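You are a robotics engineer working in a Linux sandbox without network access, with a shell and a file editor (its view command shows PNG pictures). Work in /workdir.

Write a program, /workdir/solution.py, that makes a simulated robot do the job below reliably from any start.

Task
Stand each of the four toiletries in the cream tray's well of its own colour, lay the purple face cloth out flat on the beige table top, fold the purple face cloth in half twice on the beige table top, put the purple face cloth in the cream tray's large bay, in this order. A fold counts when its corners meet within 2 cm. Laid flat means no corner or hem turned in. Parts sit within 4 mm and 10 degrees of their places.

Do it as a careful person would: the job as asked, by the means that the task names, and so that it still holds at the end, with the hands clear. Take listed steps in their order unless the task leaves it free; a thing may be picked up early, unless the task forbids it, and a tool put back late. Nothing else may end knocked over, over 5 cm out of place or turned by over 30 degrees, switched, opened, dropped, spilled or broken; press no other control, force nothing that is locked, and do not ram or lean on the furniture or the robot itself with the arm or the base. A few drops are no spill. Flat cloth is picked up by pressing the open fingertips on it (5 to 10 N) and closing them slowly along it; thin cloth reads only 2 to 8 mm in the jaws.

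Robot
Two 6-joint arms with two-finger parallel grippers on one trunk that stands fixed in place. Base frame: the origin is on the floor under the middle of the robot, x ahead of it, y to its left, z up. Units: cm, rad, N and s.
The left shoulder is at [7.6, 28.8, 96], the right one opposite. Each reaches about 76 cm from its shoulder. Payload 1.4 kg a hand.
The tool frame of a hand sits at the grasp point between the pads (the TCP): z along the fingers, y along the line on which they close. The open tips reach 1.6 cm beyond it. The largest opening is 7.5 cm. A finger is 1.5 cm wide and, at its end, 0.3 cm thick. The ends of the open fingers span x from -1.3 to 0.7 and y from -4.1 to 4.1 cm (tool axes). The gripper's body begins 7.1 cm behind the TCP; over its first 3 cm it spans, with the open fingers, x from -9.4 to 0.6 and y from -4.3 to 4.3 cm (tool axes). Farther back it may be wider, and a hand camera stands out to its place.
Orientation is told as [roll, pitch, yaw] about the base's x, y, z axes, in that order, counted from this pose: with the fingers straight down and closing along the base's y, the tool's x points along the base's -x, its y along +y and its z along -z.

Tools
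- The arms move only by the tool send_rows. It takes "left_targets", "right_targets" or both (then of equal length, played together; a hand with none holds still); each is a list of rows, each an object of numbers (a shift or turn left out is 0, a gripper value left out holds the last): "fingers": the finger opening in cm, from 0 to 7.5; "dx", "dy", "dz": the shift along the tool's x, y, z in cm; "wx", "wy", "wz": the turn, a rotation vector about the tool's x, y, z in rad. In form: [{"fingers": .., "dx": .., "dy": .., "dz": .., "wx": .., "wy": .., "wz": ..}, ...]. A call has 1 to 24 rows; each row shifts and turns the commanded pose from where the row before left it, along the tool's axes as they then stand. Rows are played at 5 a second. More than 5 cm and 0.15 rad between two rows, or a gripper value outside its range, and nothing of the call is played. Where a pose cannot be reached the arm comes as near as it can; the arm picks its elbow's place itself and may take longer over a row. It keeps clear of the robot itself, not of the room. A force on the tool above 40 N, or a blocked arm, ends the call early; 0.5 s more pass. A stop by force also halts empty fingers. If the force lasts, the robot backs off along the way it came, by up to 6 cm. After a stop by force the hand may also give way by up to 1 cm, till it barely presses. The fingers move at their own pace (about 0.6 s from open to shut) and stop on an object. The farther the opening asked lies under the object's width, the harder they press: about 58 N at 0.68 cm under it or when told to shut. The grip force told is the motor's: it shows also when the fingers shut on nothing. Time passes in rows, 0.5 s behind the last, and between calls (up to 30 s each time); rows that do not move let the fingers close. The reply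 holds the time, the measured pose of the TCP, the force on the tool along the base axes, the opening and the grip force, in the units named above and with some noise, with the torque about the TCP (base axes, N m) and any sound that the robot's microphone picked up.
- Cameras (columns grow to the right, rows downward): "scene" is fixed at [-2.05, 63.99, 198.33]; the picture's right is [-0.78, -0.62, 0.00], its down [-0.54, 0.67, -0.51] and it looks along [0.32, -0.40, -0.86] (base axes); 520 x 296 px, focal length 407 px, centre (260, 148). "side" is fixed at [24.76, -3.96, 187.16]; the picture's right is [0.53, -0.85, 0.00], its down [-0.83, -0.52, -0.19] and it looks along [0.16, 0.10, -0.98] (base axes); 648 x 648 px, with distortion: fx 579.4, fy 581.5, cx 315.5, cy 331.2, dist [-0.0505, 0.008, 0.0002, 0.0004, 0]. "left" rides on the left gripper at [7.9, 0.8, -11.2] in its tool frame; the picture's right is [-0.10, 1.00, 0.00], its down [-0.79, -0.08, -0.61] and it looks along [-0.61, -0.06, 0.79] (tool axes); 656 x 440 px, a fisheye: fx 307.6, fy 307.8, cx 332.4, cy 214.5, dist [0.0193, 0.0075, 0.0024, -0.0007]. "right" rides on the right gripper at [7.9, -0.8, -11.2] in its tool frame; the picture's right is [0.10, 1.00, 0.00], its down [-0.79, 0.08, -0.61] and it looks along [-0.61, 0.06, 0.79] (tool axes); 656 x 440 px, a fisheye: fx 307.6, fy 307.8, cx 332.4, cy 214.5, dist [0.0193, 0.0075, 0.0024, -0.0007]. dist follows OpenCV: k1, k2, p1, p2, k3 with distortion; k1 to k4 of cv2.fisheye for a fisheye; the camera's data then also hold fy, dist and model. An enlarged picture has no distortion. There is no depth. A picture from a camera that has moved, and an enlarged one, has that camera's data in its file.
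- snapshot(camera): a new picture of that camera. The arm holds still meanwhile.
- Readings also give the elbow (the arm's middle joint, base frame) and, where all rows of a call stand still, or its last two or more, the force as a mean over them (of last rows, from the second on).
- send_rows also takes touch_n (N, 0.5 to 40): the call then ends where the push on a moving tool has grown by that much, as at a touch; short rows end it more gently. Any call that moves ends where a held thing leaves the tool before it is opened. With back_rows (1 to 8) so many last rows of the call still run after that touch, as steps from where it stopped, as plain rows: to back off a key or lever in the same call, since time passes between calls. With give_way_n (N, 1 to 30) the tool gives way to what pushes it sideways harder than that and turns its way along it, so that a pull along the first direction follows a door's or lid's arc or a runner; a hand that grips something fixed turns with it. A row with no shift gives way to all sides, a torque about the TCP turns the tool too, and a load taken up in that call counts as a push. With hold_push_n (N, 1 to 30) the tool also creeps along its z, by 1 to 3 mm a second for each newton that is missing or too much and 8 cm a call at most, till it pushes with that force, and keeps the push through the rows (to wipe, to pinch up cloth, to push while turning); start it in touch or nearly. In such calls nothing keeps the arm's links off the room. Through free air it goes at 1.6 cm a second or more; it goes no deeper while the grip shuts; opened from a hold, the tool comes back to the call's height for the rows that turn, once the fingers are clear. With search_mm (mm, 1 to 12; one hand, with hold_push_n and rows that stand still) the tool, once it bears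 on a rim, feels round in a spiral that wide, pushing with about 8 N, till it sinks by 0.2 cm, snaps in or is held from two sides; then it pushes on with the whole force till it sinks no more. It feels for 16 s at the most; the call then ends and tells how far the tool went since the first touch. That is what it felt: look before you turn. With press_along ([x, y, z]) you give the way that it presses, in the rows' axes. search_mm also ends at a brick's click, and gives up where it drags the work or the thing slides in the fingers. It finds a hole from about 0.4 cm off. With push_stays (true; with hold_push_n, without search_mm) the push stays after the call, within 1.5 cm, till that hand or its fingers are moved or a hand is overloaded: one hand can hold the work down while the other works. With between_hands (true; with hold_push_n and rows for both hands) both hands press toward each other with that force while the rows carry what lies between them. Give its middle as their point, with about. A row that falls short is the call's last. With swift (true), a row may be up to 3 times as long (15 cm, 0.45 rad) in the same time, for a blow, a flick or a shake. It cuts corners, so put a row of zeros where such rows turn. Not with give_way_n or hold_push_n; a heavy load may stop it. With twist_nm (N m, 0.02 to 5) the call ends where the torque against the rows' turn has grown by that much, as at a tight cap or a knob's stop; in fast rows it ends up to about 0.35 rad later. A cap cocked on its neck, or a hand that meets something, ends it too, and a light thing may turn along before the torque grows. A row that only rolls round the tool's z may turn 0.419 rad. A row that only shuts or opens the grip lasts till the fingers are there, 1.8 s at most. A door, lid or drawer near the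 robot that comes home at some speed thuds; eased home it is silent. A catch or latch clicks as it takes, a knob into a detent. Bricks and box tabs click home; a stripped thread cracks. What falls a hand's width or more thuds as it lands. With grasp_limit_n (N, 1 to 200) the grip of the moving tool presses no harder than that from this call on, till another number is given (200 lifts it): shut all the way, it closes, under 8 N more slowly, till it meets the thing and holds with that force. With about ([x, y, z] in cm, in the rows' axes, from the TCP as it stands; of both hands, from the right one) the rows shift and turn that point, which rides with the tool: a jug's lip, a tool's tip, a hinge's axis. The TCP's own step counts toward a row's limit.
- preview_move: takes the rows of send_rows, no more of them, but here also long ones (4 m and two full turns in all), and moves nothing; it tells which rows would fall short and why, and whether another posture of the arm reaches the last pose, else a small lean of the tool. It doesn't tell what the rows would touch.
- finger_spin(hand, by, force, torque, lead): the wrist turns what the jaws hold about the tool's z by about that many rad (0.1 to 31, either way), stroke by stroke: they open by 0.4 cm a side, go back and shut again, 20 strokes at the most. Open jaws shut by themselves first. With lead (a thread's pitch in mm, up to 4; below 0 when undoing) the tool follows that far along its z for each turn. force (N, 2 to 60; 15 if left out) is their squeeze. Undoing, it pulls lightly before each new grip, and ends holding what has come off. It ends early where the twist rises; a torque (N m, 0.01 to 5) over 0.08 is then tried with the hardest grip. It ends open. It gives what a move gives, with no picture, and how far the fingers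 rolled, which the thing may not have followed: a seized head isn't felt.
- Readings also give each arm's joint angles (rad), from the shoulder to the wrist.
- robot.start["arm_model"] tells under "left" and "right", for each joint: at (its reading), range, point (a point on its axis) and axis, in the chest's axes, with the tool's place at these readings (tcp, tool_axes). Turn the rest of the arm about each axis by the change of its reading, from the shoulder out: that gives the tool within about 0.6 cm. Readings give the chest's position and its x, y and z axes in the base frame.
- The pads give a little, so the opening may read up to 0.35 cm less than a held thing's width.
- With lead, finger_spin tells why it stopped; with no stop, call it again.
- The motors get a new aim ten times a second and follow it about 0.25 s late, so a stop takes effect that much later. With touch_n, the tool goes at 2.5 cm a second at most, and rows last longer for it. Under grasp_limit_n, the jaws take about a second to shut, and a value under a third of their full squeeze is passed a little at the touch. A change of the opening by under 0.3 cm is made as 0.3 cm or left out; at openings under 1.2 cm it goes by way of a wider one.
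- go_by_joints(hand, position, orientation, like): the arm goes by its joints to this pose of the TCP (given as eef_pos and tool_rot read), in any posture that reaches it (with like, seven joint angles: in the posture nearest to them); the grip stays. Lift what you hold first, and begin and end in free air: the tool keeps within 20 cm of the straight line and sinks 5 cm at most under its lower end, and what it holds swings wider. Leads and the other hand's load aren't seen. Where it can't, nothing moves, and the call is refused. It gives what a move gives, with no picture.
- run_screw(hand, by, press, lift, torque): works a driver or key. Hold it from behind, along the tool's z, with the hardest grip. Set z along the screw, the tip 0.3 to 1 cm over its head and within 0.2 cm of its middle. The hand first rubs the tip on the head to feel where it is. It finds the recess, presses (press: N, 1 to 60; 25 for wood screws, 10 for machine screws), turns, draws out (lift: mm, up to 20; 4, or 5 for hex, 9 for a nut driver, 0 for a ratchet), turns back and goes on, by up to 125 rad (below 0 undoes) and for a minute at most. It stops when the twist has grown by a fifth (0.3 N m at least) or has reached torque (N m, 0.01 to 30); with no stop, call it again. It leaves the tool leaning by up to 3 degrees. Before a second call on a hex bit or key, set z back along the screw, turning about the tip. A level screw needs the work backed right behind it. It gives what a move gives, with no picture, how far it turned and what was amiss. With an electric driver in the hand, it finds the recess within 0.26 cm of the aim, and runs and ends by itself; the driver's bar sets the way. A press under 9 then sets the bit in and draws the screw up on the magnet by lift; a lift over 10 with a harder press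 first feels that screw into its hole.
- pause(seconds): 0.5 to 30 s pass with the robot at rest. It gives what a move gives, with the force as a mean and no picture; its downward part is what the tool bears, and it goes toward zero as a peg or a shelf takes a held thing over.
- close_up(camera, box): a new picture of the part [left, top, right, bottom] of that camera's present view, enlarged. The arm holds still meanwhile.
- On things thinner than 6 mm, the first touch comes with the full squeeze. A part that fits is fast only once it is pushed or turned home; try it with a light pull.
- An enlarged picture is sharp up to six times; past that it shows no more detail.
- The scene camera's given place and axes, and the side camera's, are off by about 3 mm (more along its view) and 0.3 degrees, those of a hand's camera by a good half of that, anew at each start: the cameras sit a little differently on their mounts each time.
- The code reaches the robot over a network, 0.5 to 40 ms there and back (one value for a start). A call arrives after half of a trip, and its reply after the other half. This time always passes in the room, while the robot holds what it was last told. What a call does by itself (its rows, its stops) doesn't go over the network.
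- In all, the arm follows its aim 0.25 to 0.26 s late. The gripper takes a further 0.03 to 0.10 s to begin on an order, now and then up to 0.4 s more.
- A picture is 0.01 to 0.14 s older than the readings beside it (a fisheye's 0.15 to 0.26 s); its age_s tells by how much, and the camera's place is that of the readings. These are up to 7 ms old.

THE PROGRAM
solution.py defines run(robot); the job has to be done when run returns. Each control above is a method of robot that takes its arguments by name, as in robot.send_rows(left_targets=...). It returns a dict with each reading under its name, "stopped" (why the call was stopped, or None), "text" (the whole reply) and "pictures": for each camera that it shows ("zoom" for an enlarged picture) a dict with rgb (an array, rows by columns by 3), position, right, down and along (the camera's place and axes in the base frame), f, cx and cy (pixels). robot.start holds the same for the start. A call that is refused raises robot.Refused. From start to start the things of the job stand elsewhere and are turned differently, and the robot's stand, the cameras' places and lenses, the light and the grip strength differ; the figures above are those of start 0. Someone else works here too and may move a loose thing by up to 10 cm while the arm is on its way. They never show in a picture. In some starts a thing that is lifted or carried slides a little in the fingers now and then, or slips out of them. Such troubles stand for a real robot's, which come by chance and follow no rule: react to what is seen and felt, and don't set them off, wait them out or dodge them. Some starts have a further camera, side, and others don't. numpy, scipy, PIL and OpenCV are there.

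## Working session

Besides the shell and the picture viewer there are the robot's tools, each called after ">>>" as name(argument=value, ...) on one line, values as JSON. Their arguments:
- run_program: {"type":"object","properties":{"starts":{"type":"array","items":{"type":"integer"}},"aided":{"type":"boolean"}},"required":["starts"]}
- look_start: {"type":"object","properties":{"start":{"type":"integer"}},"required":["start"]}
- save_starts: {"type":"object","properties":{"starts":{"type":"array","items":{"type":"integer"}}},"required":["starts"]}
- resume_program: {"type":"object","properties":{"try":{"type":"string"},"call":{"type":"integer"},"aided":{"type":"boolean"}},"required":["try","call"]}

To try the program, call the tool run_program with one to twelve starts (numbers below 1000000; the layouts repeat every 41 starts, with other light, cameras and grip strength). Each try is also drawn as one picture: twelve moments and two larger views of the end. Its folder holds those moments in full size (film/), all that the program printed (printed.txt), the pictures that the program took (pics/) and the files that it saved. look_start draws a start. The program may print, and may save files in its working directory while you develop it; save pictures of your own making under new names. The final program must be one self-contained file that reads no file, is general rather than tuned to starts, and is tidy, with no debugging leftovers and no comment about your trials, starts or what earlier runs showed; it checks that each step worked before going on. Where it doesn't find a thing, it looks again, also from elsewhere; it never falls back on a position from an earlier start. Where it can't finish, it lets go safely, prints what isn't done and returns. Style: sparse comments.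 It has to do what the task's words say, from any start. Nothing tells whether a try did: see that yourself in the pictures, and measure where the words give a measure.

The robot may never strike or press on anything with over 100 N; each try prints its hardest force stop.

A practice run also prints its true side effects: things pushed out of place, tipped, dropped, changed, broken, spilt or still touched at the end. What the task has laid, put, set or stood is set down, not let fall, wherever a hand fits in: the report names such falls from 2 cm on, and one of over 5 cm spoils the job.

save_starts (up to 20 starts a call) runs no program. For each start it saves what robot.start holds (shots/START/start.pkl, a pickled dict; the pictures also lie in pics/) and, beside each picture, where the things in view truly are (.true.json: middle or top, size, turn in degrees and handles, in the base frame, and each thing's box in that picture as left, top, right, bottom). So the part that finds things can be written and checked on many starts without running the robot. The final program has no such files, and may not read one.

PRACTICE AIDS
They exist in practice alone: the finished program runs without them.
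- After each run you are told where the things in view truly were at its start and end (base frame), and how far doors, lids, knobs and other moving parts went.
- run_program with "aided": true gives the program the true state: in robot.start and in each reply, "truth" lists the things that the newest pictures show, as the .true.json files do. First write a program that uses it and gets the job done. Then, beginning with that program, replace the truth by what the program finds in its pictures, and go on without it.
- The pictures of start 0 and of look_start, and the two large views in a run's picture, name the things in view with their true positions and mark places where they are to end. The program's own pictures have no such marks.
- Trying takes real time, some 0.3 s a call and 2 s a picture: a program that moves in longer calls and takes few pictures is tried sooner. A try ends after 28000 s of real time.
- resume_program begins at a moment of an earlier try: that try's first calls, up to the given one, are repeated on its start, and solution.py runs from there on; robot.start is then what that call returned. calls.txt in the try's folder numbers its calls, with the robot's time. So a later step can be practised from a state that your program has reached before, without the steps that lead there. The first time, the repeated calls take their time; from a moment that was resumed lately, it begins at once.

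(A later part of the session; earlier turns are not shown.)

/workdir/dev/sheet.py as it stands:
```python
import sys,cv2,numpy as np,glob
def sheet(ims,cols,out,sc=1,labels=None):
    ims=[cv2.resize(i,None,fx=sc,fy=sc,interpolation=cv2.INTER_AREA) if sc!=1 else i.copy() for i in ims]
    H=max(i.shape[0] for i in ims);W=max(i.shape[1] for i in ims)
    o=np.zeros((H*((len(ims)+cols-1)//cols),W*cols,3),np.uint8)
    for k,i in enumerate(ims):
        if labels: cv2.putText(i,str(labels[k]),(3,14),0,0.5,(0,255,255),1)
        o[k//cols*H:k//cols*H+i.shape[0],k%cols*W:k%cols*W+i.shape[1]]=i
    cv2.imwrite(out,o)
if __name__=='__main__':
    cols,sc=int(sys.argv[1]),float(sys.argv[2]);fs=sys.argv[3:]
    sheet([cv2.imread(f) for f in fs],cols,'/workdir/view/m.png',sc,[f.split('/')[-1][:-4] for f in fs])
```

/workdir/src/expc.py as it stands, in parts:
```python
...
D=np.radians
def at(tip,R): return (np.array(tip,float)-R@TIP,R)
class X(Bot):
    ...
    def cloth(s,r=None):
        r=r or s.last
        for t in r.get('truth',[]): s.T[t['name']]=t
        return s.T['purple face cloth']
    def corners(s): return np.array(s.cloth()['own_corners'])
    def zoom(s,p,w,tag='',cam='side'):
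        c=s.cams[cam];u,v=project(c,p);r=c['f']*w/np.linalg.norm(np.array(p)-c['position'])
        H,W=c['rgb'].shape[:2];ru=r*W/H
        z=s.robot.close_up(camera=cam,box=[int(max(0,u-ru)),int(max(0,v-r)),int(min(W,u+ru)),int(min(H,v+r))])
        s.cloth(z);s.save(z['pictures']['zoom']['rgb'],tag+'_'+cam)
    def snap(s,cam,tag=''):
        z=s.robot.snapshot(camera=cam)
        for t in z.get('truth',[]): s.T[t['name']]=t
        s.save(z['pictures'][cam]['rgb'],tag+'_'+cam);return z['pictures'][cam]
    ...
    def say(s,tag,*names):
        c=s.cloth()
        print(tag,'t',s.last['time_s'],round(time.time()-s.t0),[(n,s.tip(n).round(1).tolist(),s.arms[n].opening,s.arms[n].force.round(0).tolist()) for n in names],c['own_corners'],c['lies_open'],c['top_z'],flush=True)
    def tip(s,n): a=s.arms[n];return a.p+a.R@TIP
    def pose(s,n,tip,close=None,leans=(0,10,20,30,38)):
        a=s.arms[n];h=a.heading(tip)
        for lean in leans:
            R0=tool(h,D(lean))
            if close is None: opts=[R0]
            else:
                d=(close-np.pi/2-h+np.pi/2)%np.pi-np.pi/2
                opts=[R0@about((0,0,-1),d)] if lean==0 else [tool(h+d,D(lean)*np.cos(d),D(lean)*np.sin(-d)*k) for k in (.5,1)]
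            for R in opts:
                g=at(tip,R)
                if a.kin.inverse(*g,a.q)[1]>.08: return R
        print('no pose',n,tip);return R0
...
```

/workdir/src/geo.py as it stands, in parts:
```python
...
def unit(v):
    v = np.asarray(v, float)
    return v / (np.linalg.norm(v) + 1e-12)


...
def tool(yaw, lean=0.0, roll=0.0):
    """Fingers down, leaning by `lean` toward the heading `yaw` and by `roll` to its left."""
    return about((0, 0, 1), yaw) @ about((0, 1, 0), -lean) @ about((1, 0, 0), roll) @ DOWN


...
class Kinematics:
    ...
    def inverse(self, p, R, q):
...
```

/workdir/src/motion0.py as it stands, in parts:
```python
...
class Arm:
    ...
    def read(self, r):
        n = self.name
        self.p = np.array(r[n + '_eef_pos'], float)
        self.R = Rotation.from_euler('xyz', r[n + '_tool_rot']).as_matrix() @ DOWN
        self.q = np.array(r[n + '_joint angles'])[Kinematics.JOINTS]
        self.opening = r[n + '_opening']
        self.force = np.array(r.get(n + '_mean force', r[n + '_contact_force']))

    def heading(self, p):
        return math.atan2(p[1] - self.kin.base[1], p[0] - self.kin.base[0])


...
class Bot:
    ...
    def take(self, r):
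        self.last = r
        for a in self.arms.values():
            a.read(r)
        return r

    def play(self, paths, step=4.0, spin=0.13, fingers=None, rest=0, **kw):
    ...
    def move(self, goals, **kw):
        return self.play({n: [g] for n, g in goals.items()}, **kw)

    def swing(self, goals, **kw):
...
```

>>> run_program(starts=[39,36,10], aided=true)

```text
start 39: the program ran to its end; ended at 16 s after 15 calls; force stops 0; side effects: none; picture: runs/008_start39/film.png
truly, at the start (base frame, cm): cream shower kit tray middle [38.3, 53.0, 75.7], turned -24.0 degrees; shower gel bottle middle [32.8, -18.4, 79.8], turned -80.0 degrees; shampoo bottle middle [31.5, -10.5, 79.3], turned -80.0 degrees; hand cream jar middle [23.6, -11.9, 76.9], turned -80.0 degrees; deodorant stick middle [24.9, -19.8, 78.1], turned -80.0 degrees; purple face cloth middle [55.6, -7.7, 76.0], its own corners [[56.1, -6.7, 74.3], [67.1, -4.2, 74.6], [48.5, -14.7, 74.3], [43.6, 1.3, 74.4]], 36% lying open; beige table top top [54.5, 33.0, 74.0], turned -90.0 degrees; cream tray's large bay top [34.3, 54.7, 74.4], turned -24.0 degrees; red toiletry tray middle [28.2, -15.2, 74.6], turned -80.0 degrees; glass cleaner spray middle [37.8, -44.0, 99.0], turned -6.0 degrees
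truly, at the end (base frame, cm): cream shower kit tray middle [38.3, 53.0, 75.7], turned -24.0 degrees; shower gel bottle middle [32.8, -18.4, 79.8], turned -80.0 degrees; shampoo bottle middle [31.5, -10.5, 79.3], turned -80.0 degrees; hand cream jar middle [23.6, -11.9, 76.9], turned -80.0 degrees; deodorant stick middle [24.9, -19.8, 78.1], turned -80.0 degrees; purple face cloth middle [55.6, -7.7, 76.0], its own corners [[56.1, -6.7, 74.3], [67.1, -4.2, 74.6], [48.5, -14.7, 74.3], [43.6, 1.3, 74.4]], 36% lying open; beige table top top [54.5, 33.0, 74.0], turned -90.0 degrees; cream tray's large bay top [34.3, 54.7, 74.4], turned -24.0 degrees; red toiletry tray middle [28.2, -15.2, 74.6], turned -80.0 degrees
UNREACHABLE right [44.6  0.2 85.6] -9.0
STOP None [('right hand out of reach, approached as far as the arm can', 'row 4 (row 4: joint 4 at its end (1 is at the shoulder); short by 3.8 cm and 0.052 rad)')]
STOP stopped in row 2 (right hand): the force on the tool changed by as much as was asked; the commanded pose now lies on the row's line, as far along as the tool got []
touch t 6.1 8 [('right', [44.6, 0.3, 76.3], 3.5, [-2.0, -0.0, 1.0])] [[56.1, -6.7, 74.3], [67.1, -4.2, 74.6], [48.5, -14.7, 74.3], [43.6, 1.3, 74.4]] 0.36 79.8
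shut t 8.0 10 [('right', [44.5, 0.2, 74.9], 0.0, [2.0, 2.0, -1.0])] [[56.1, -6.7, 74.3], [67.1, -4.2, 74.6], [48.5, -14.7, 74.3], [43.6, 1.4, 74.4]] 0.36 79.8
STOP None [('right hand out of reach, approached as far as the arm can', "row 2 (row 2: the arm can't take that pose from this posture; short by 0.9 cm and 0.0 rad)")]
lift t 9.0 16 [('right', [44.7, 0.3, 77.7], 0.0, [-2.0, -1.0, 0.0])] [[56.1, -6.7, 74.3], [67.1, -4.2, 74.6], [48.5, -14.7, 74.3], [43.6, 1.3, 74.4]] 0.36 79.8
UNREACHABLE right [ 50.9  14.4 114.7] -9.0
STOP None [('right hand out of reach, approached as far as the arm can', "row 11 (row 11: the arm can't take that pose from this posture; short by 2.4 cm and 0.035 rad)")]
hang t 11.8 22 [('right', [50.4, 11.1, 101.2], 0.0, [-0.0, -1.0, -2.0])] [[56.1, -6.7, 74.3], [67.1, -4.2, 74.6], [48.5, -14.7, 74.3], [43.6, 1.3, 74.4]] 0.36 79.8
UNREACHABLE right [39.5 12.7 93.4] -9.0
STOP None [('right hand out of reach, approached as far as the arm can', "row 7 (row 7: the arm can't take that pose from this posture; short by 0.6 cm and 0.035 rad)")]
STOP None [('right hand out of reach, approached as far as the arm can', 'row 6 (row 6: the arm would meet the other arm; short by 0.8 cm and 0.017 rad)')]
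lay t 15.7 29 [('right', [31.8, 11.1, 83.2], 0.0, [5.0, 7.0, 1.0])] [[56.1, -6.7, 74.3], [67.1, -4.2, 74.6], [48.5, -14.7, 74.3], [43.6, 1.3, 74.4]] 0.36 79.8

start 36: the program ran to its end; ended at 19 s after 15 calls; force stops 0; side effects: none; picture: runs/008_start36/film.png
truly, at the start (base frame, cm): cream shower kit tray middle [47.5, 30.4, 75.7], turned -80.0 degrees; shower gel bottle middle [39.9, -38.0, 79.8], turned -88.0 degrees; shampoo bottle middle [39.6, -30.0, 79.3], turned -88.0 degrees; hand cream jar middle [31.6, -30.3, 76.9], turned -88.0 degrees; deodorant stick middle [31.9, -38.3, 78.1], turned -88.0 degrees; purple face cloth middle [64.8, -29.3, 76.0], its own corners [[65.9, -29.3, 74.2], [76.8, -26.3, 74.4], [60.2, -38.4, 74.3], [51.2, -22.5, 74.5]], 33% lying open; beige table top top [64.5, 13.0, 74.0], turned -90.0 degrees; cream tray's large bay top [46.8, 34.6, 74.4], turned -80.0 degrees; red toiletry tray middle [35.7, -34.2, 74.6], turned -88.0 degrees; glass cleaner spray middle [47.8, -64.0, 99.0], turned -6.0 degrees; sanitiser trigger middle [57.4, -62.8, 108.2], turned to -0.0 degrees (shut 0.0, open 20.0); sanitiser spray middle [60.8, -63.1, 99.0], turned -5.0 degrees
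truly, at the end (base frame, cm): cream shower kit tray middle [47.5, 30.4, 75.7], turned -80.0 degrees; shower gel bottle middle [39.9, -38.0, 79.8], turned -88.0 degrees; shampoo bottle middle [39.6, -30.0, 79.3], turned -88.0 degrees; hand cream jar middle [31.6, -30.3, 76.9], turned -88.0 degrees; deodorant stick middle [31.9, -38.3, 78.1], turned -88.0 degrees; purple face cloth middle [64.8, -29.3, 76.0], its own corners [[65.9, -29.3, 74.2], [76.8, -26.3, 74.3], [60.2, -38.4, 74.3], [51.2, -22.5, 74.5]], 33% lying open; beige table top top [64.5, 13.0, 74.0], turned -90.0 degrees; cream tray's large bay top [46.8, 34.6, 74.4], turned -80.0 degrees; red toiletry tray middle [35.7, -34.2, 74.6], turned -88.0 degrees
truly, parts that move: sanitiser trigger turns from 0 (shut) to 20 (open) degrees: -0 at the start, -0 to -0 on the way, -0 at the end
STOP stopped in row 2 (right hand): the force on the tool changed by as much as was asked; the commanded pose now lies on the row's line, as far along as the tool got []
touch t 5.8 8 [('right', [52.6, -23.2, 77.2], 3.5, [8.0, 2.0, -1.0])] [[65.9, -29.3, 74.2], [76.8, -26.3, 74.4], [60.2, -38.4, 74.3], [51.2, -22.5, 74.5]] 0.33 79.6
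shut t 8.1 14 [('right', [52.6, -23.2, 76.2], 0.0, [-2.0, -0.0, 1.0])] [[65.9, -29.3, 74.2], [76.8, -26.3, 74.3], [60.2, -38.4, 74.3], [51.2, -22.5, 74.5]] 0.33 79.6
lift t 9.1 19 [('right', [52.4, -23.2, 79.5], 0.0, [12.0, 2.0, -1.0])] [[65.9, -29.3, 74.2], [76.8, -26.3, 74.3], [60.2, -38.4, 74.3], [51.2, -22.5, 74.5]] 0.33 79.6
hang t 13.5 26 [('right', [52.2, -8.2, 114.1], 0.0, [3.0, 1.0, 2.0])] [[65.9, -29.3, 74.2], [76.8, -26.3, 74.3], [60.2, -38.4, 74.3], [51.2, -22.5, 74.5]] 0.33 79.6
lay t 19.2 36 [('right', [26.2, -13.1, 77.2], 0.0, [0.0, -0.0, 1.0])] [[65.9, -29.3, 74.2], [76.8, -26.3, 74.3], [60.2, -38.4, 74.3], [51.2, -22.5, 74.5]] 0.33 79.6

start 10: the program ran to its end; ended at 19 s after 15 calls; force stops 0; side effects: none; picture: runs/008_start10/film.png
truly, at the start (base frame, cm): cream shower kit tray middle [42.9, 34.6, 75.7], turned -81.0 degrees; shower gel bottle middle [38.7, -31.9, 79.8], turned -73.0 degrees; shampoo bottle middle [36.4, -24.3, 79.3], turned -73.0 degrees; hand cream jar middle [28.7, -26.6, 76.9], turned -73.0 degrees; deodorant stick middle [31.0, -34.3, 78.1], turned -73.0 degrees; purple face cloth middle [59.4, -23.6, 75.9], its own corners [[60.0, -22.0, 74.3], [72.5, -20.6, 74.3], [53.2, -33.4, 74.3], [46.2, -14.2, 74.4]], 40% lying open; beige table top top [59.5, 18.0, 74.0], turned -90.0 degrees; cream tray's large bay top [42.3, 38.9, 74.4], turned -81.0 degrees; red toiletry tray middle [33.7, -29.3, 74.6], turned -73.0 degrees
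truly, at the end (base frame, cm): cream shower kit tray middle [42.9, 34.6, 75.7], turned -81.0 degrees; shower gel bottle middle [38.7, -31.9, 79.8], turned -73.0 degrees; shampoo bottle middle [36.4, -24.3, 79.3], turned -73.0 degrees; hand cream jar middle [28.7, -26.6, 76.9], turned -73.0 degrees; deodorant stick middle [31.0, -34.3, 78.1], turned -73.0 degrees; purple face cloth middle [59.4, -23.6, 75.9], its own corners [[60.0, -22.0, 74.3], [72.5, -20.6, 74.3], [53.2, -33.4, 74.3], [46.2, -14.2, 74.4]], 40% lying open; beige table top top [59.5, 18.0, 74.0], turned -90.0 degrees; cream tray's large bay top [42.3, 38.9, 74.4], turned -81.0 degrees; red toiletry tray middle [33.7, -29.3, 74.6], turned -73.0 degrees
STOP stopped in row 2 (right hand): the force on the tool changed by as much as was asked; the commanded pose now lies on the row's line, as far along as the tool got []
touch t 5.9 7 [('right', [47.5, -15.0, 76.7], 3.5, [1.0, -1.0, -2.0])] [[60.0, -22.0, 74.3], [72.5, -20.6, 74.3], [53.2, -33.4, 74.3], [46.2, -14.2, 74.4]] 0.4 79.2
shut t 7.8 10 [('right', [47.6, -15.0, 75.8], 0.0, [-1.0, -0.0, 1.0])] [[60.0, -22.0, 74.3], [72.5, -20.6, 74.3], [53.2, -33.4, 74.3], [46.2, -14.2, 74.4]] 0.4 79.2
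lift t 8.9 14 [('right', [47.2, -15.1, 79.4], 0.0, [0.0, 0.0, -1.0])] [[60.0, -22.0, 74.3], [72.5, -20.6, 74.3], [53.2, -33.4, 74.3], [46.2, -14.2, 74.4]] 0.4 79.2
hang t 13.1 21 [('right', [51.9, -0.2, 114.1], 0.0, [-3.0, -3.0, -4.0])] [[60.0, -22.0, 74.3], [72.5, -20.6, 74.3], [53.2, -33.4, 74.3], [46.2, -14.2, 74.4]] 0.4 79.2
lay t 18.8 31 [('right', [25.9, -5.1, 77.0], 0.0, [1.0, 0.0, 1.0])] [[60.0, -22.0, 74.3], [72.5, -20.6, 74.3], [53.2, -33.4, 74.3], [46.2, -14.2, 74.4]] 0.4 79.2
```

```bash
cd /workdir && cat >> src/expc.py <<'E'
_log=open('log.txt','w')
def print(*a,**k):
    _log.write(' '.join(map(str,a))+'\n');_log.flush()
E
cat > src/exp5.py <<'E'
def run(robot):
    b=X(robot);L,R=b.arms['left'],b.arms['right']
    b.swing(dict(left=(np.array([25,35,96.]),tool(0,D(10))),right=(np.array([30,-20,97.]),tool(0,D(10)))))
    for p,lean in (((26,-5),0),((40,0),12),((52,6),28)):
        Rt=tool(R.heading(p),D(lean))
        b.swing(dict(right=at([*p,88],tool(R.heading(p),D(lean+10)))),fingers=3)
        b.move(dict(right=at([*p,76],Rt)),step=3)
        z=76
        dn=Rt.T@[0,0,-.3]
        out=[]
        for i in range(12):
            z-=.3
            b.take(robot.send_rows(right_targets=[dict(dx=float(dn[0]),dy=float(dn[1]),dz=float(dn[2])),{},{}]))
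            out.append((round(z,1),*b.tip('right').round(2).tolist(),*R.force.round(1).tolist()))
            if b.last['stopped'] or R.force[2]>28: break
        print(p,lean,*out,sep='\n')
        b.move(dict(right=at([*p,77],Rt)),step=3)
        for tn in (8,12):
            b.move(dict(right=at([*p,77],Rt)),step=3)
            b.move(dict(right=at([*p,72],Rt)),step=1,touch_n=tn)
            print('touch',tn,b.tip('right').round(2),R.force)
            r=b.take(robot.send_rows(right_targets=[{}]*6,hold_push_n=7,press_along=list(map(float,Rt.T@[0,0,-1]))))
            print('hold',b.tip('right').round(2),R.force,r['text'][-250:])
        b.move(dict(right=at([*p,85],tool(R.heading(p),D(lean+10)))),step=3)
E
cat src/geo.py src/motion0.py src/expc.py src/exp5.py > solution.py
```

```text
(no output)
```

>>> run_program(starts=[36], aided=true)

```text
start 36: the program ran to its end; ended at 85 s after 67 calls; force stops 0; side effects: none; picture: runs/009_start36/film.png
truly, at the start (base frame, cm): cream shower kit tray middle [47.5, 30.4, 75.7], turned -80.0 degrees; shower gel bottle middle [39.9, -38.0, 79.8], turned -88.0 degrees; shampoo bottle middle [39.6, -30.0, 79.3], turned -88.0 degrees; hand cream jar middle [31.6, -30.3, 76.9], turned -88.0 degrees; deodorant stick middle [31.9, -38.3, 78.1], turned -88.0 degrees; purple face cloth middle [64.8, -29.3, 76.0], its own corners [[65.9, -29.3, 74.2], [76.8, -26.3, 74.4], [60.2, -38.4, 74.3], [51.2, -22.5, 74.5]], 33% lying open; beige table top top [64.5, 13.0, 74.0], turned -90.0 degrees; cream tray's large bay top [46.8, 34.6, 74.4], turned -80.0 degrees; red toiletry tray middle [35.7, -34.2, 74.6], turned -88.0 degrees; glass cleaner spray middle [47.8, -64.0, 99.0], turned -6.0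 degrees; sanitiser trigger middle [57.4, -62.8, 108.2], turned to -0.0 degrees (shut 0.0, open 20.0); sanitiser spray middle [60.8, -63.1, 99.0], turned -5.0 degrees
truly, at the end (base frame, cm): cream shower kit tray middle [47.5, 30.4, 75.7], turned -80.0 degrees; shower gel bottle middle [39.9, -38.0, 79.8], turned -88.0 degrees; shampoo bottle middle [39.6, -30.0, 79.3], turned -88.0 degrees; hand cream jar middle [31.6, -30.3, 76.9], turned -88.0 degrees; deodorant stick middle [31.9, -38.3, 78.1], turned -88.0 degrees; purple face cloth middle [64.8, -29.3, 76.0], its own corners [[65.9, -29.3, 74.2], [76.8, -26.3, 74.4], [60.2, -38.4, 74.3], [51.2, -22.5, 74.5]], 33% lying open; beige table top top [64.5, 13.0, 74.0], turned -90.0 degrees; cream tray's large bay top [46.8, 34.6, 74.4], turned -80.0 degrees; leaflet middle [82.2, 16.4, 87.3], turned -83.0 degrees; red toiletry tray middle [35.7, -34.2, 74.6], turned -88.0 degrees
truly, parts that move: sanitiser trigger turns from 0 (shut) to 20 (open) degrees: -0 at the start, -0 to -0 on the way, -0 at the end
```

```bash
cd /workdir && sed 's/) (/)\n(/g' runs/009*/log.txt | cut -c1-420
```

```text
(26, -5) 0 (75.7, 25.91, -4.99, 75.64, -0.1, 0.8, 0.7)
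(75.4, 25.97, -4.89, 75.37, -0.2, -0.0, 1.7)
(75.1, 25.94, -4.87, 75.05, -0.6, -0.3, 1.2)
(74.8, 25.93, -4.92, 74.76, -1.2, -0.5, 1.4)
(74.5, 25.94, -4.9, 74.5, 0.5, 0.7, 1.0)
(74.2, 25.94, -4.94, 74.28, 0.2, 0.7, 3.1)
(73.9, 25.93, -4.9, 74.26, 0.1, 0.0, 4.3)
(73.6, 25.96, -4.92, 74.24, -0.8, 0.0, 5.5)
(73.3, 25.96, -4.92, 74.22, -0.6, -0.1, 7.1)
(73.0, 25.95, -4.92, 74.2, -1.7, -2.5, 9.1)
(72.7, 25.95, -4.92, 74.17, -1.3, -1.3, 11.2)
(72.4, 25.93, -4.93, 74.18, -2.0, -1.5, 13.2)
STOP stopped in row 5 (right hand): the force on the tool changed by as much as was asked; the commanded pose now lies on the row's line, as far along as the tool got []
touch 8 [26.05 -5.05 74.3 ] [-0.1 -0.1  1.3]
hold [26.05 -5.03 74.22] [-1.84 -2.54  6.84] 5, 0.639, 0.0, 1.932, 0.569, 1.573, 0.002]
right_elbow: [17.11, -16.2, 117.19]
right joints allow a turn about the tool's z of: [2.094, -1.396]
chest position: [-0.01, -0.0, 96.0]
chest axes: [[1.0, 0.0, 0.0001], [0.0, 1.0, 0.0], [-0.0001, 0.0, 1.0]]
STOP stopped in row 4 (right hand): the force on the tool changed by as much as was asked; the commanded pose now lies on the row's line, as far along as the tool got []
touch 12 [26.22 -4.79 74.38] [0.2 0.9 1.4]
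hold [26.25 -4.76 74.21] [-0.72 -1.47  6.87] 95, 0.644, 0.0, 1.918, 0.572, 1.573, 0.002]
right_elbow: [17.19, -16.1, 117.1]
right joints allow a turn about the tool's z of: [2.094, -1.396]
chest position: [-0.01, -0.0, 96.0]
chest axes: [[1.0, 0.0, 0.0001], [0.0, 1.0, 0.0], [-0.0001, 0.0, 1.0]]
(40, 0) 12 (75.7, 40.11, -0.12, 75.83, -2.8, -1.9, 1.2)
(75.4, 40.16, -0.04, 75.6, -0.4, 0.1, 1.2)
(75.1, 40.12, -0.09, 75.26, -0.1, -0.0, 0.7)
(74.8, 40.22, -0.04, 75.05, -0.3, 0.2, 1.5)
(74.5, 40.18, -0.06, 74.74, -0.3, -0.0, 1.2)
(74.2, 40.15, -0.06, 74.61, -0.2, -0.3, 2.9)
(73.9, 40.14, -0.06, 74.59, -1.0, -0.5, 2.9)
(73.6, 40.14, -0.06, 74.57, -0.4, 0.2, 3.6)
(73.3, 40.16, -0.09, 74.53, -1.7, -1.3, 5.6)
(73.0, 40.15, -0.07, 74.5, -3.5, -3.2, 7.1)
(72.7, 40.14, -0.07, 74.48, -4.2, -3.4, 8.4)
(72.4, 40.13, -0.08, 74.47, -2.3, -1.5, 9.2)
STOP stopped in row 5 (right hand): the force on the tool changed by as much as was asked; the commanded pose now lies on the row's line, as far along as the tool got []
touch 8 [40.19  0.12 74.76] [ 2.2  1.3 -0.8]
hold [40.25  0.1  74.56] [0.22 0.29 5.55] 21, 0.867, 0.0, 1.466, 0.588, 1.571, 0.0]
right_elbow: [22.61, -15.39, 113.12]
right joints allow a turn about the tool's z of: [2.094, -2.094]
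chest position: [-0.01, -0.0, 96.0]
chest axes: [[1.0, 0.0, 0.0001], [0.0, 1.0, 0.0], [-0.0001, 0.0, 1.0]]
STOP stopped in row 4 (right hand): the force on the tool changed by as much as was asked; the commanded pose now lies on the row's line, as far along as the tool got []
touch 12 [39.79 -0.18 74.62] [-0.9 -0.2  0.7]
hold [39.78 -0.15 74.55] [-0.4  -0.81  5.99] 4, 0.869, 0.0, 1.466, 0.607, 1.574, 0.002]
right_elbow: [22.59, -15.33, 113.1]
right joints allow a turn about the tool's z of: [2.094, -2.094]
chest position: [-0.01, -0.0, 96.0]
chest axes: [[1.0, 0.0, 0.0001], [0.0, 1.0, 0.0], [-0.0001, 0.0, 1.0]]
(52, 6) 28 (75.7, 52.1, 6.01, 75.82, -3.1, -2.2, 1.4)
(75.4, 52.21, 6.01, 75.7, 0.7, 0.8, 1.1)
(75.1, 52.16, 6.03, 75.26, 0.8, 1.0, 0.8)
(74.8, 52.17, 6.01, 75.21, -0.8, -0.5, 2.6)
(74.5, 52.19, 5.99, 75.2, 2.2, 1.9, 2.4)
(74.2, 52.18, 6.0, 75.18, 2.0, 1.8, 3.6)
(73.9, 52.17, 6.01, 75.16, -0.2, -0.2, 4.3)
(73.6, 52.14, 5.98, 75.13, -5.2, -3.8, 6.0)
(73.3, 52.16, 5.97, 75.12, 1.0, 0.5, 6.3)
(73.0, 52.14, 6.0, 75.1, -1.4, -1.0, 7.4)
(72.7, 52.17, 5.99, 75.07, -3.0, -2.4, 8.3)
(72.4, 52.15, 6.01, 75.05, -6.7, -5.4, 9.8)
STOP stopped in row 2 (right hand): the force on the tool changed by as much as was asked; the commanded pose now lies on the row's line, as far along as the tool got []
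touch 8 [51.81  5.88 75.31] [-6.8 -5.9  1.2]
hold [51.96  5.97 75.13] [-3.73 -3.36  4.51] 0.665, 1.14, 0.0, 0.963, 0.557, 1.574, 0.0]
right_elbow: [26.5, -14.0, 106.99]
right joints allow a turn about the tool's z of: [2.094, -2.094]
chest position: [-0.01, -0.0, 96.0]
chest axes: [[1.0, 0.0, 0.0001], [0.0, 1.0, 0.0], [-0.0001, 0.0, 1.0]]
STOP stopped in row 3 (right hand): the force on the tool changed by as much as was asked; the commanded pose now lies on the row's line, as far along as the tool got []
touch 12 [51.82  5.81 75.22] [-4.  -3.9  2.4]
hold [52.1   6.09 75.16] [ 0.09 -0.21  5.14] , 0.0, 0.979, 0.534, 1.574, 0.002]
right_elbow: [26.39, -14.01, 107.2]
right joints allow a turn about the tool's z of: [2.094, -2.094]
chest position: [-0.01, -0.01, 96.0]
chest axes: [[1.0, 0.0, 0.0002], [0.0, 1.0, 0.0001], [-0.0002, -0.0001, 1.0]]
```

```bash
cd /workdir
python3 - <<'E'
s=open('src/expc.py').read()
i=s.index('    def pose(');j=s.index('_log=')
s=s[:i]+'''    def pose(s,n,tip,close=None,up=8,least=0):
        a=s.arms[n];h=a.heading(tip)
        for lean in range(least,75,5):
            R0=tool(h,D(lean))
            if close is None: opts=[R0]
            else:
                d=(close-h)%np.pi-np.pi/2
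                opts=[tool(h+d,D(lean)*np.cos(d),D(lean)*np.sin(-d)*k) for k in (0,.5,1)]
            for R in opts:
                if all(a.kin.inverse(*at(np.array(tip)+[0,0,u],R),a.q)[1]>.06 for u in (0,up)): return R
        print('no pose',n,tip);return R0
    def to(s,least=0,**k):
        return {n:at(p,s.pose(n,p,up=1,least=least)) for n,p in k.items()}
    def pinch(s,spec,width,rows=4,z=72.3):
        s.swing({n:at([p[0],p[1],82],R) for n,(p,R) in spec.items()},fingers=width)
        s.play({n:[at([p[0],p[1],76],R),at([p[0],p[1],z],R)] for n,(p,R) in spec.items()},step=2,rest=1)
        s.say('touch',*spec)
        s.take(s.robot.send_rows(**{n+'_targets':[{'fingers':float(f)} for f in np.linspace(width,0,rows+1)[1:]]+[{}] for n in spec}))
        s.say('shut',*spec)
'''+s[j:]
open('src/expc.py','w').write(s)
E
cat > src/exp4.py <<'E'
def run(robot):
    b=X(robot);L,R=b.arms['left'],b.arms['right']
    c=b.corners();k=c[3]
    inward=unit((np.array(b.cloth()['centre'])-k)*[1,1,0])
    p=k+inward*1.5
    b.swing(dict(left=(np.array([28,32,96.]),tool(D(-30),D(10))),right=(np.array([p[0]-8,p[1],97.]),tool(R.heading(p),D(20)))))
    b.zoom(b.cloth()['centre'],20,'init')
    Rt=b.pose('right',p)
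    b.pinch(dict(right=(p,Rt)),3.5)
    b.snap('right','shut')
    b.move(dict(right=at([p[0],p[1],82],Rt)),step=2);b.snap('right','lift');b.say('lift','right')
    b.swing(b.to(right=[50,-5,114]),step=3,rest=3);b.snap('left','hang');b.say('hang','right')
    b.swing(b.to(right=[40,-8,92]),step=2.5)
    b.swing(b.to(right=[26,-12,77]),step=2.5,rest=2);b.snap('left','lay');b.zoom([45,-5,74],26,'lay');b.say('lay','right')
E
cat src/geo.py src/motion0.py src/expc.py src/exp4.py > solution.py; python3 -c "import solution"; rm -f log.txt
```

```text
(no output)
```

>>> run_program(starts=[36,10], aided=true)

```text
start 36: the program ran to its end; ended at 26 s after 14 calls; force stops 0; side effects: none; picture: runs/010_start36/film.png
truly, at the start (base frame, cm): cream shower kit tray middle [47.5, 30.4, 75.7], turned -80.0 degrees; shower gel bottle middle [39.9, -38.0, 79.8], turned -88.0 degrees; shampoo bottle middle [39.6, -30.0, 79.3], turned -88.0 degrees; hand cream jar middle [31.6, -30.3, 76.9], turned -88.0 degrees; deodorant stick middle [31.9, -38.3, 78.1], turned -88.0 degrees; purple face cloth middle [64.8, -29.3, 76.0], its own corners [[65.9, -29.3, 74.2], [76.8, -26.3, 74.4], [60.2, -38.4, 74.3], [51.2, -22.5, 74.5]], 33% lying open; beige table top top [64.5, 13.0, 74.0], turned -90.0 degrees; cream tray's large bay top [46.8, 34.6, 74.4], turned -80.0 degrees; red toiletry tray middle [35.7, -34.2, 74.6], turned -88.0 degrees; glass cleaner spray middle [47.8, -64.0, 99.0], turned -6.0 degrees; sanitiser trigger middle [57.4, -62.8, 108.2], turned to -0.0 degrees (shut 0.0, open 20.0); sanitiser spray middle [60.8, -63.1, 99.0], turned -5.0 degrees
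truly, at the end (base frame, cm): cream shower kit tray middle [47.5, 30.4, 75.7], turned -80.0 degrees; shower gel bottle middle [39.9, -38.0, 79.8], turned -88.0 degrees; shampoo bottle middle [39.6, -30.0, 79.3], turned -88.0 degrees; hand cream jar middle [31.6, -30.3, 76.9], turned -88.0 degrees; deodorant stick middle [31.9, -38.3, 78.1], turned -88.0 degrees; purple face cloth middle [64.7, -29.3, 75.9], its own corners [[65.9, -29.3, 74.3], [77.4, -26.8, 74.3], [59.7, -38.3, 74.3], [51.4, -21.5, 74.5]], 35% lying open; beige table top top [64.5, 13.0, 74.0], turned -90.0 degrees; cream tray's large bay top [46.8, 34.6, 74.4], turned -80.0 degrees; red toiletry tray middle [35.7, -34.2, 74.6], turned -88.0 degrees
truly, parts that move: sanitiser trigger turns from 0 (shut) to 20 (open) degrees: -0 at the start, -0 to -0 on the way, -0 at the end

start 10: the program ran to its end; ended at 20 s after 14 calls; force stops 0; side effects: kit cloth is still touched; picture: runs/010_start10/film.png
truly, at the start (base frame, cm): cream shower kit tray middle [42.9, 34.6, 75.7], turned -81.0 degrees; shower gel bottle middle [38.7, -31.9, 79.8], turned -73.0 degrees; shampoo bottle middle [36.4, -24.3, 79.3], turned -73.0 degrees; hand cream jar middle [28.7, -26.6, 76.9], turned -73.0 degrees; deodorant stick middle [31.0, -34.3, 78.1], turned -73.0 degrees; purple face cloth middle [59.4, -23.6, 75.9], its own corners [[60.0, -22.0, 74.3], [72.5, -20.6, 74.3], [53.2, -33.4, 74.3], [46.2, -14.2, 74.4]], 40% lying open; beige table top top [59.5, 18.0, 74.0], turned -90.0 degrees; cream tray's large bay top [42.3, 38.9, 74.4], turned -81.0 degrees; red toiletry tray middle [33.7, -29.3, 74.6], turned -73.0 degrees
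truly, at the end (base frame, cm): cream shower kit tray middle [42.9, 34.6, 75.7], turned -81.0 degrees; shower gel bottle middle [38.7, -31.9, 79.8], turned -73.0 degrees; shampoo bottle middle [36.4, -24.3, 79.3], turned -73.0 degrees; hand cream jar middle [28.7, -26.6, 76.9], turned -73.0 degrees; deodorant stick middle [31.0, -34.3, 78.1], turned -73.0 degrees; purple face cloth middle [40.2, -6.3, 75.3], its own corners [[37.4, 5.0, 74.3], [52.7, -7.5, 74.4], [41.4, -2.8, 74.3], [25.6, -12.4, 78.2]], 45% lying open; beige table top top [59.5, 18.0, 74.0], turned -90.0 degrees; cream tray's large bay top [42.3, 38.9, 74.4], turned -81.0 degrees; red toiletry tray middle [33.7, -29.3, 74.6], turned -73.0 degrees
```

```bash
cd /workdir && cat runs/010*/log.txt | cut -c1-260; python3 dev/sheet.py 6 0.5 runs/010*/e*.png
```

```text
touch t 5.9 11 [('right', [47.5, -15.0, 74.3], 3.5, [-2.0, -0.0, 7.0])] [[60.0, -22.0, 74.3], [72.5, -20.6, 74.3], [53.2, -33.4, 74.3], [46.3, -14.2, 74.5]] 0.4 79.2
shut t 8.2 20 [('right', [47.7, -15.1, 74.3], 0.26, [-0.0, -0.0, 7.0])] [[60.0, -22.0, 74.3], [74.0, -22.5, 74.3], [54.0, -33.9, 74.3], [47.3, -15.3, 75.6]] 0.44 79.4
lift t 9.6 30 [('right', [47.2, -15.2, 79.6], 0.24, [-2.0, -1.0, -3.0])] [[59.9, -21.9, 74.3], [74.0, -22.5, 74.3], [54.1, -33.9, 74.3], [46.8, -15.4, 80.8]] 0.46 80.8
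hang t 13.7 54 [('right', [50.2, -5.5, 113.7], 0.24, [-2.0, -2.0, -3.0])] [[41.8, -5.6, 91.6], [57.1, -5.5, 75.1], [47.4, -0.2, 86.5], [48.7, -6.1, 114.3]] 0.17 115.5
lay t 19.8 86 [('right', [26.0, -12.1, 77.0], 0.24, [2.0, 1.0, -1.0])] [[37.4, 5.0, 74.3], [52.7, -7.5, 74.4], [41.4, -2.8, 74.3], [25.6, -12.4, 78.2]] 0.45 78.2
touch t 6.2 12 [('right', [52.7, -23.2, 74.6], 3.5, [-4.0, 0.0, 7.0])] [[65.9, -29.3, 74.2], [76.8, -26.4, 74.3], [60.2, -38.4, 74.3], [51.3, -22.4, 74.4]] 0.33 79.6
shut t 13.3 42 [('right', [52.7, -23.5, 74.5], 0.0, [1.0, 0.0, 7.0])] [[65.9, -29.3, 74.3], [77.4, -26.8, 74.3], [59.7, -38.3, 74.3], [51.5, -21.6, 74.5]] 0.34 79.2
lift t 14.7 53 [('right', [52.4, -23.1, 79.4], 0.0, [-3.0, -0.0, -1.0])] [[65.9, -29.3, 74.3], [77.4, -26.8, 74.3], [59.7, -38.3, 74.3], [51.4, -21.5, 74.5]] 0.35 79.2
hang t 19.2 62 [('right', [50.1, -5.1, 114.0], 0.0, [2.0, 1.0, 2.0])] [[65.9, -29.3, 74.3], [77.4, -26.8, 74.3], [59.7, -38.3, 74.3], [51.4, -21.5, 74.5]] 0.35 79.2
lay t 25.5 75 [('right', [25.9, -12.1, 76.8], 0.0, [1.0, 0.0, -1.0])] [[65.9, -29.3, 74.3], [77.4, -26.8, 74.3], [59.7, -38.3, 74.3], [51.4, -21.5, 74.5]] 0.35 79.2
```

View /workdir/view/m.png

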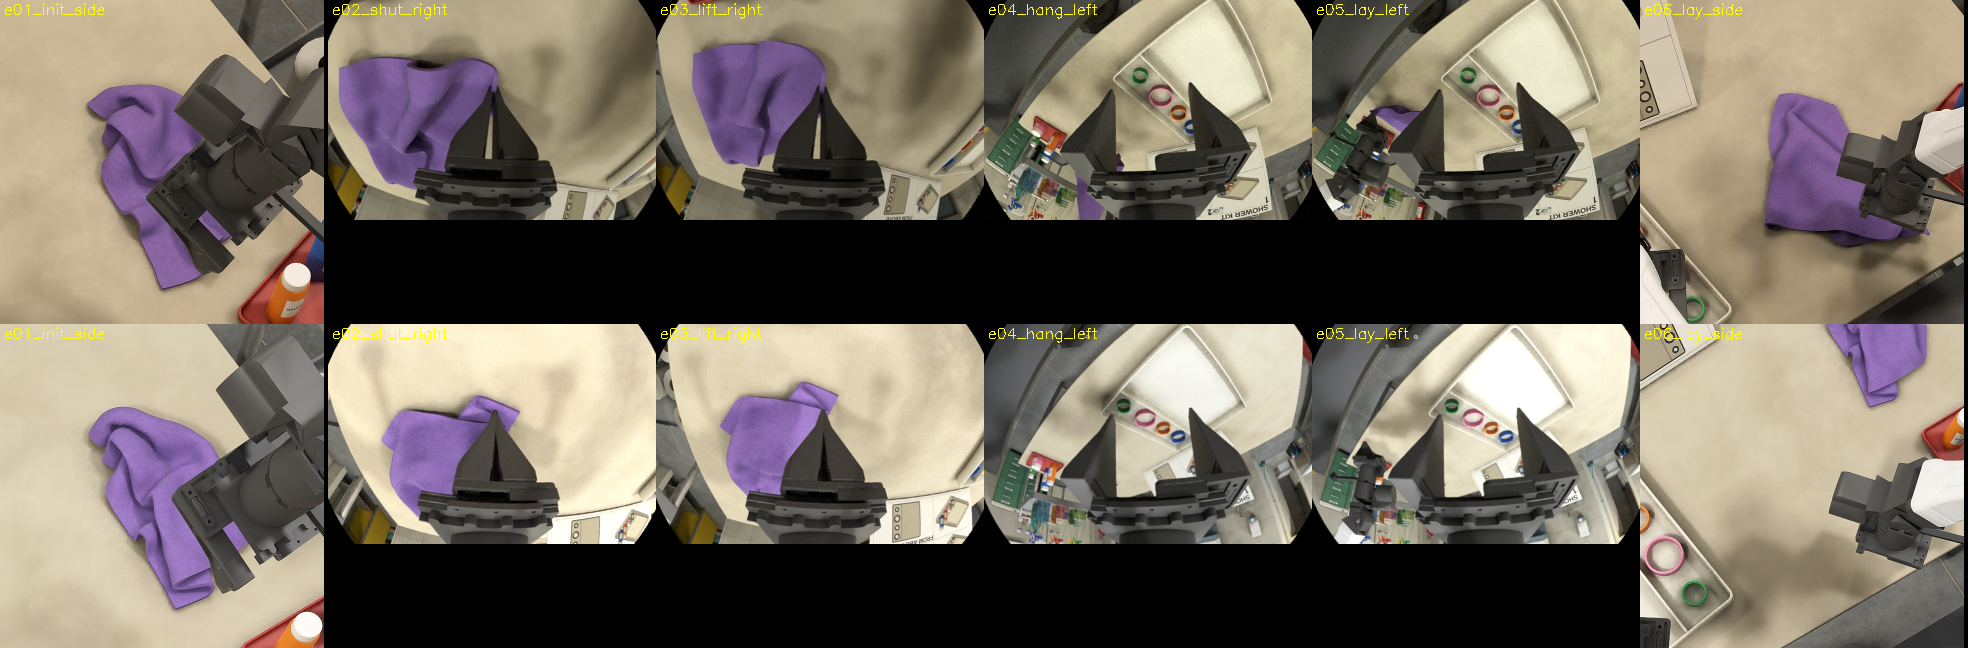

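```bash
cd /workdir && python3 dev/sheet.py 3 1 runs/010_start10/e02*.png runs/010_start10/e06*.png runs/010_start36/e02*.png; cat runs/010_start10/calls.txt | cut -c1-150; ls runs/010_start10 runs/010_start10/film
```

```text
1 2.2 s send_rows
2 2.2 s close_up
3 4.0 s send_rows
4 5.9 s send_rows
5 8.2 s send_rows
6 8.2 s snapshot
7 9.6 s send_rows
8 9.6 s snapshot
9 13.7 s send_rows
10 13.7 s snapshot
11 16.7 s send_rows
12 19.8 s send_rows
13 19.8 s snapshot
14 19.8 s close_up
runs/010_start10:
calls.txt
e01_init_side.png
e02_shut_right.png
e03_lift_right.png
e04_hang_left.png
e05_lay_left.png
e06_lay_side.png
film
film.png
log.txt
pics
printed.txt
solution.py

runs/010_start10/film:
00_0s.png
01_0s.png
02_6s.png
03_6s.png
04_6s.png
05_14s.png
06_14s.png
07_20s.png
08_20s.png
09_20s.png
10_20s.png
11_20s.png
```

View /workdir/view/m.png

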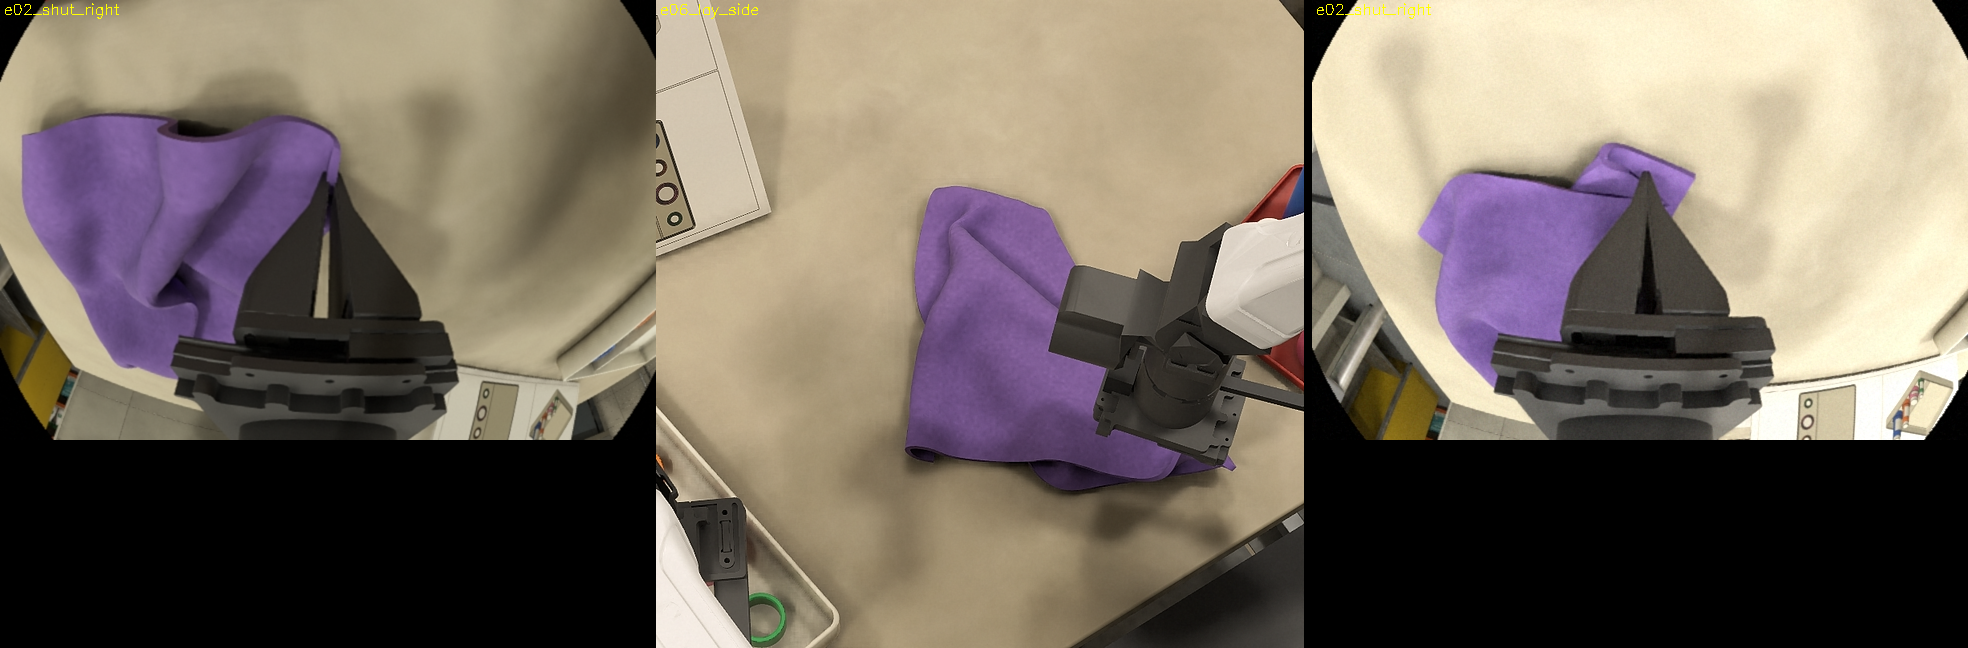

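```bash
cd /workdir && cat > src/exp6.py <<'E'
def run(robot):
    b=X(robot);L,R=b.arms['left'],b.arms['right']
    T=b.T;t=T['cream shower kit tray'];r=T['red toiletry tray']
    ext=lambda o,hx,hy:abs(np.sin(D(o['yaw'])))*hx+abs(np.cos(D(o['yaw'])))*hy
    yc=(t['centre'][1]-ext(t,14.5,16)+r['centre'][1]+ext(r,8,8))/2+1
    x0=T['beige table top']['top'][0]-39.5+4
    def park():
        b.swing(dict(left=(np.array([20,42,97.]),tool(D(-30),D(10))),right=(np.array([20,-42,97.]),tool(D(30),D(10)))))
    def grab(n,i):
        for k in range(4):
            c=b.corners();p=c[i]+unit((np.array(b.cloth()['centre'])-c[i])*[1,1,0])*(1.5+.4*k)
            Rt=b.pose(n,p)
            b.pinch({n:(p,Rt)},3.5,rows=[2,1,4,2][k],z=[72.3,72.3,73,71.5][k])
            b.snap(n,f'shut{i}')
            if b.arms[n].opening>.08:
                b.move({n:at([p[0],p[1],77],Rt)},step=2);return True
            b.move({n:at([p[0],p[1],82],Rt)},step=3)
    def drop(*ns):
        b.play({n:[at([*b.tip(n)[:2],74.6],b.arms[n].R)] for n in ns},step=2)
        b.take(robot.send_rows(**{n+'_targets':[{'fingers':3.5}] for n in ns}))
        b.play({n:[at([*b.tip(n)[:2],80],b.arms[n].R),at([*b.tip(n)[:2],90],b.pose(n,[*b.tip(n)[:2],90],up=1))] for n in ns},step=3)
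    def lay(half):
        two=lambda x,z,h=half:b.to(left=[x,yc+h,z],right=[x,yc-h,z],least=10 if z>80 else 0)
        b.swing(two(x0+20,90,half-4),step=3)
        b.swing(two(x0+25,108,half-3),step=3)
        for h in (half-1,half,half+1):
            b.move(two(x0+25,108,h),rest=2);b.say('stretch %.1f'%(2*h),'left','right')
        b.zoom([x0+25,yc,95],24,'curtain','scene')
        b.swing(two(x0+33,106),step=2,rest=2)
        b.swing(two(x0+22,90),step=2.5)
        b.swing(two(x0+10,79),step=2.5)
        b.swing(two(x0,76),step=2.5);b.say('laid','left','right')
        drop('left','right');park();b.zoom([x0+15,yc,74],24,'laid');b.say('free')
    park()
    b.swing(b.to(right=[*b.corners()[3][:2],92]))
    grab('right',3)
    b.swing(b.to(right=[*b.tip('right')[:2],92]),step=3)
    b.swing(b.to(right=[x0+36,yc-3,114]),step=3,rest=3)
    b.swing(b.to(right=[x0+24,yc-4,92]),step=2.5)
    b.swing(b.to(right=[x0+2,yc-6,77]),step=2.5);drop('right');park();b.zoom([x0+20,yc,74],26,'kite');b.say('kite')
    for it in range(3):
        c=b.corners()
        if it==0: pair=(3,0 if c[0][1]>c[2][1] else 2)
        else: pair=tuple(i for i in range(4) if i not in pair)
        l,r=sorted(pair,key=lambda i:-c[i][1])
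        b.swing(b.to(right=[*c[r][:2],90]));ok=grab('right',r)
        if it==0: b.move(b.to(right=[x0+10,yc-11,78]),step=2.5);b.snap('left','drag');c=b.corners()
        b.swing(b.to(left=[*c[l][:2],90]));ok=grab('left',l) and ok
        lay(13)
        if b.cloth()['lies_open']>.97: break
E
cat src/geo.py src/motion0.py src/expc.py src/exp6.py > solution.py; python3 -c "import solution"; rm -f log.txt
```

```text
(no output)
```

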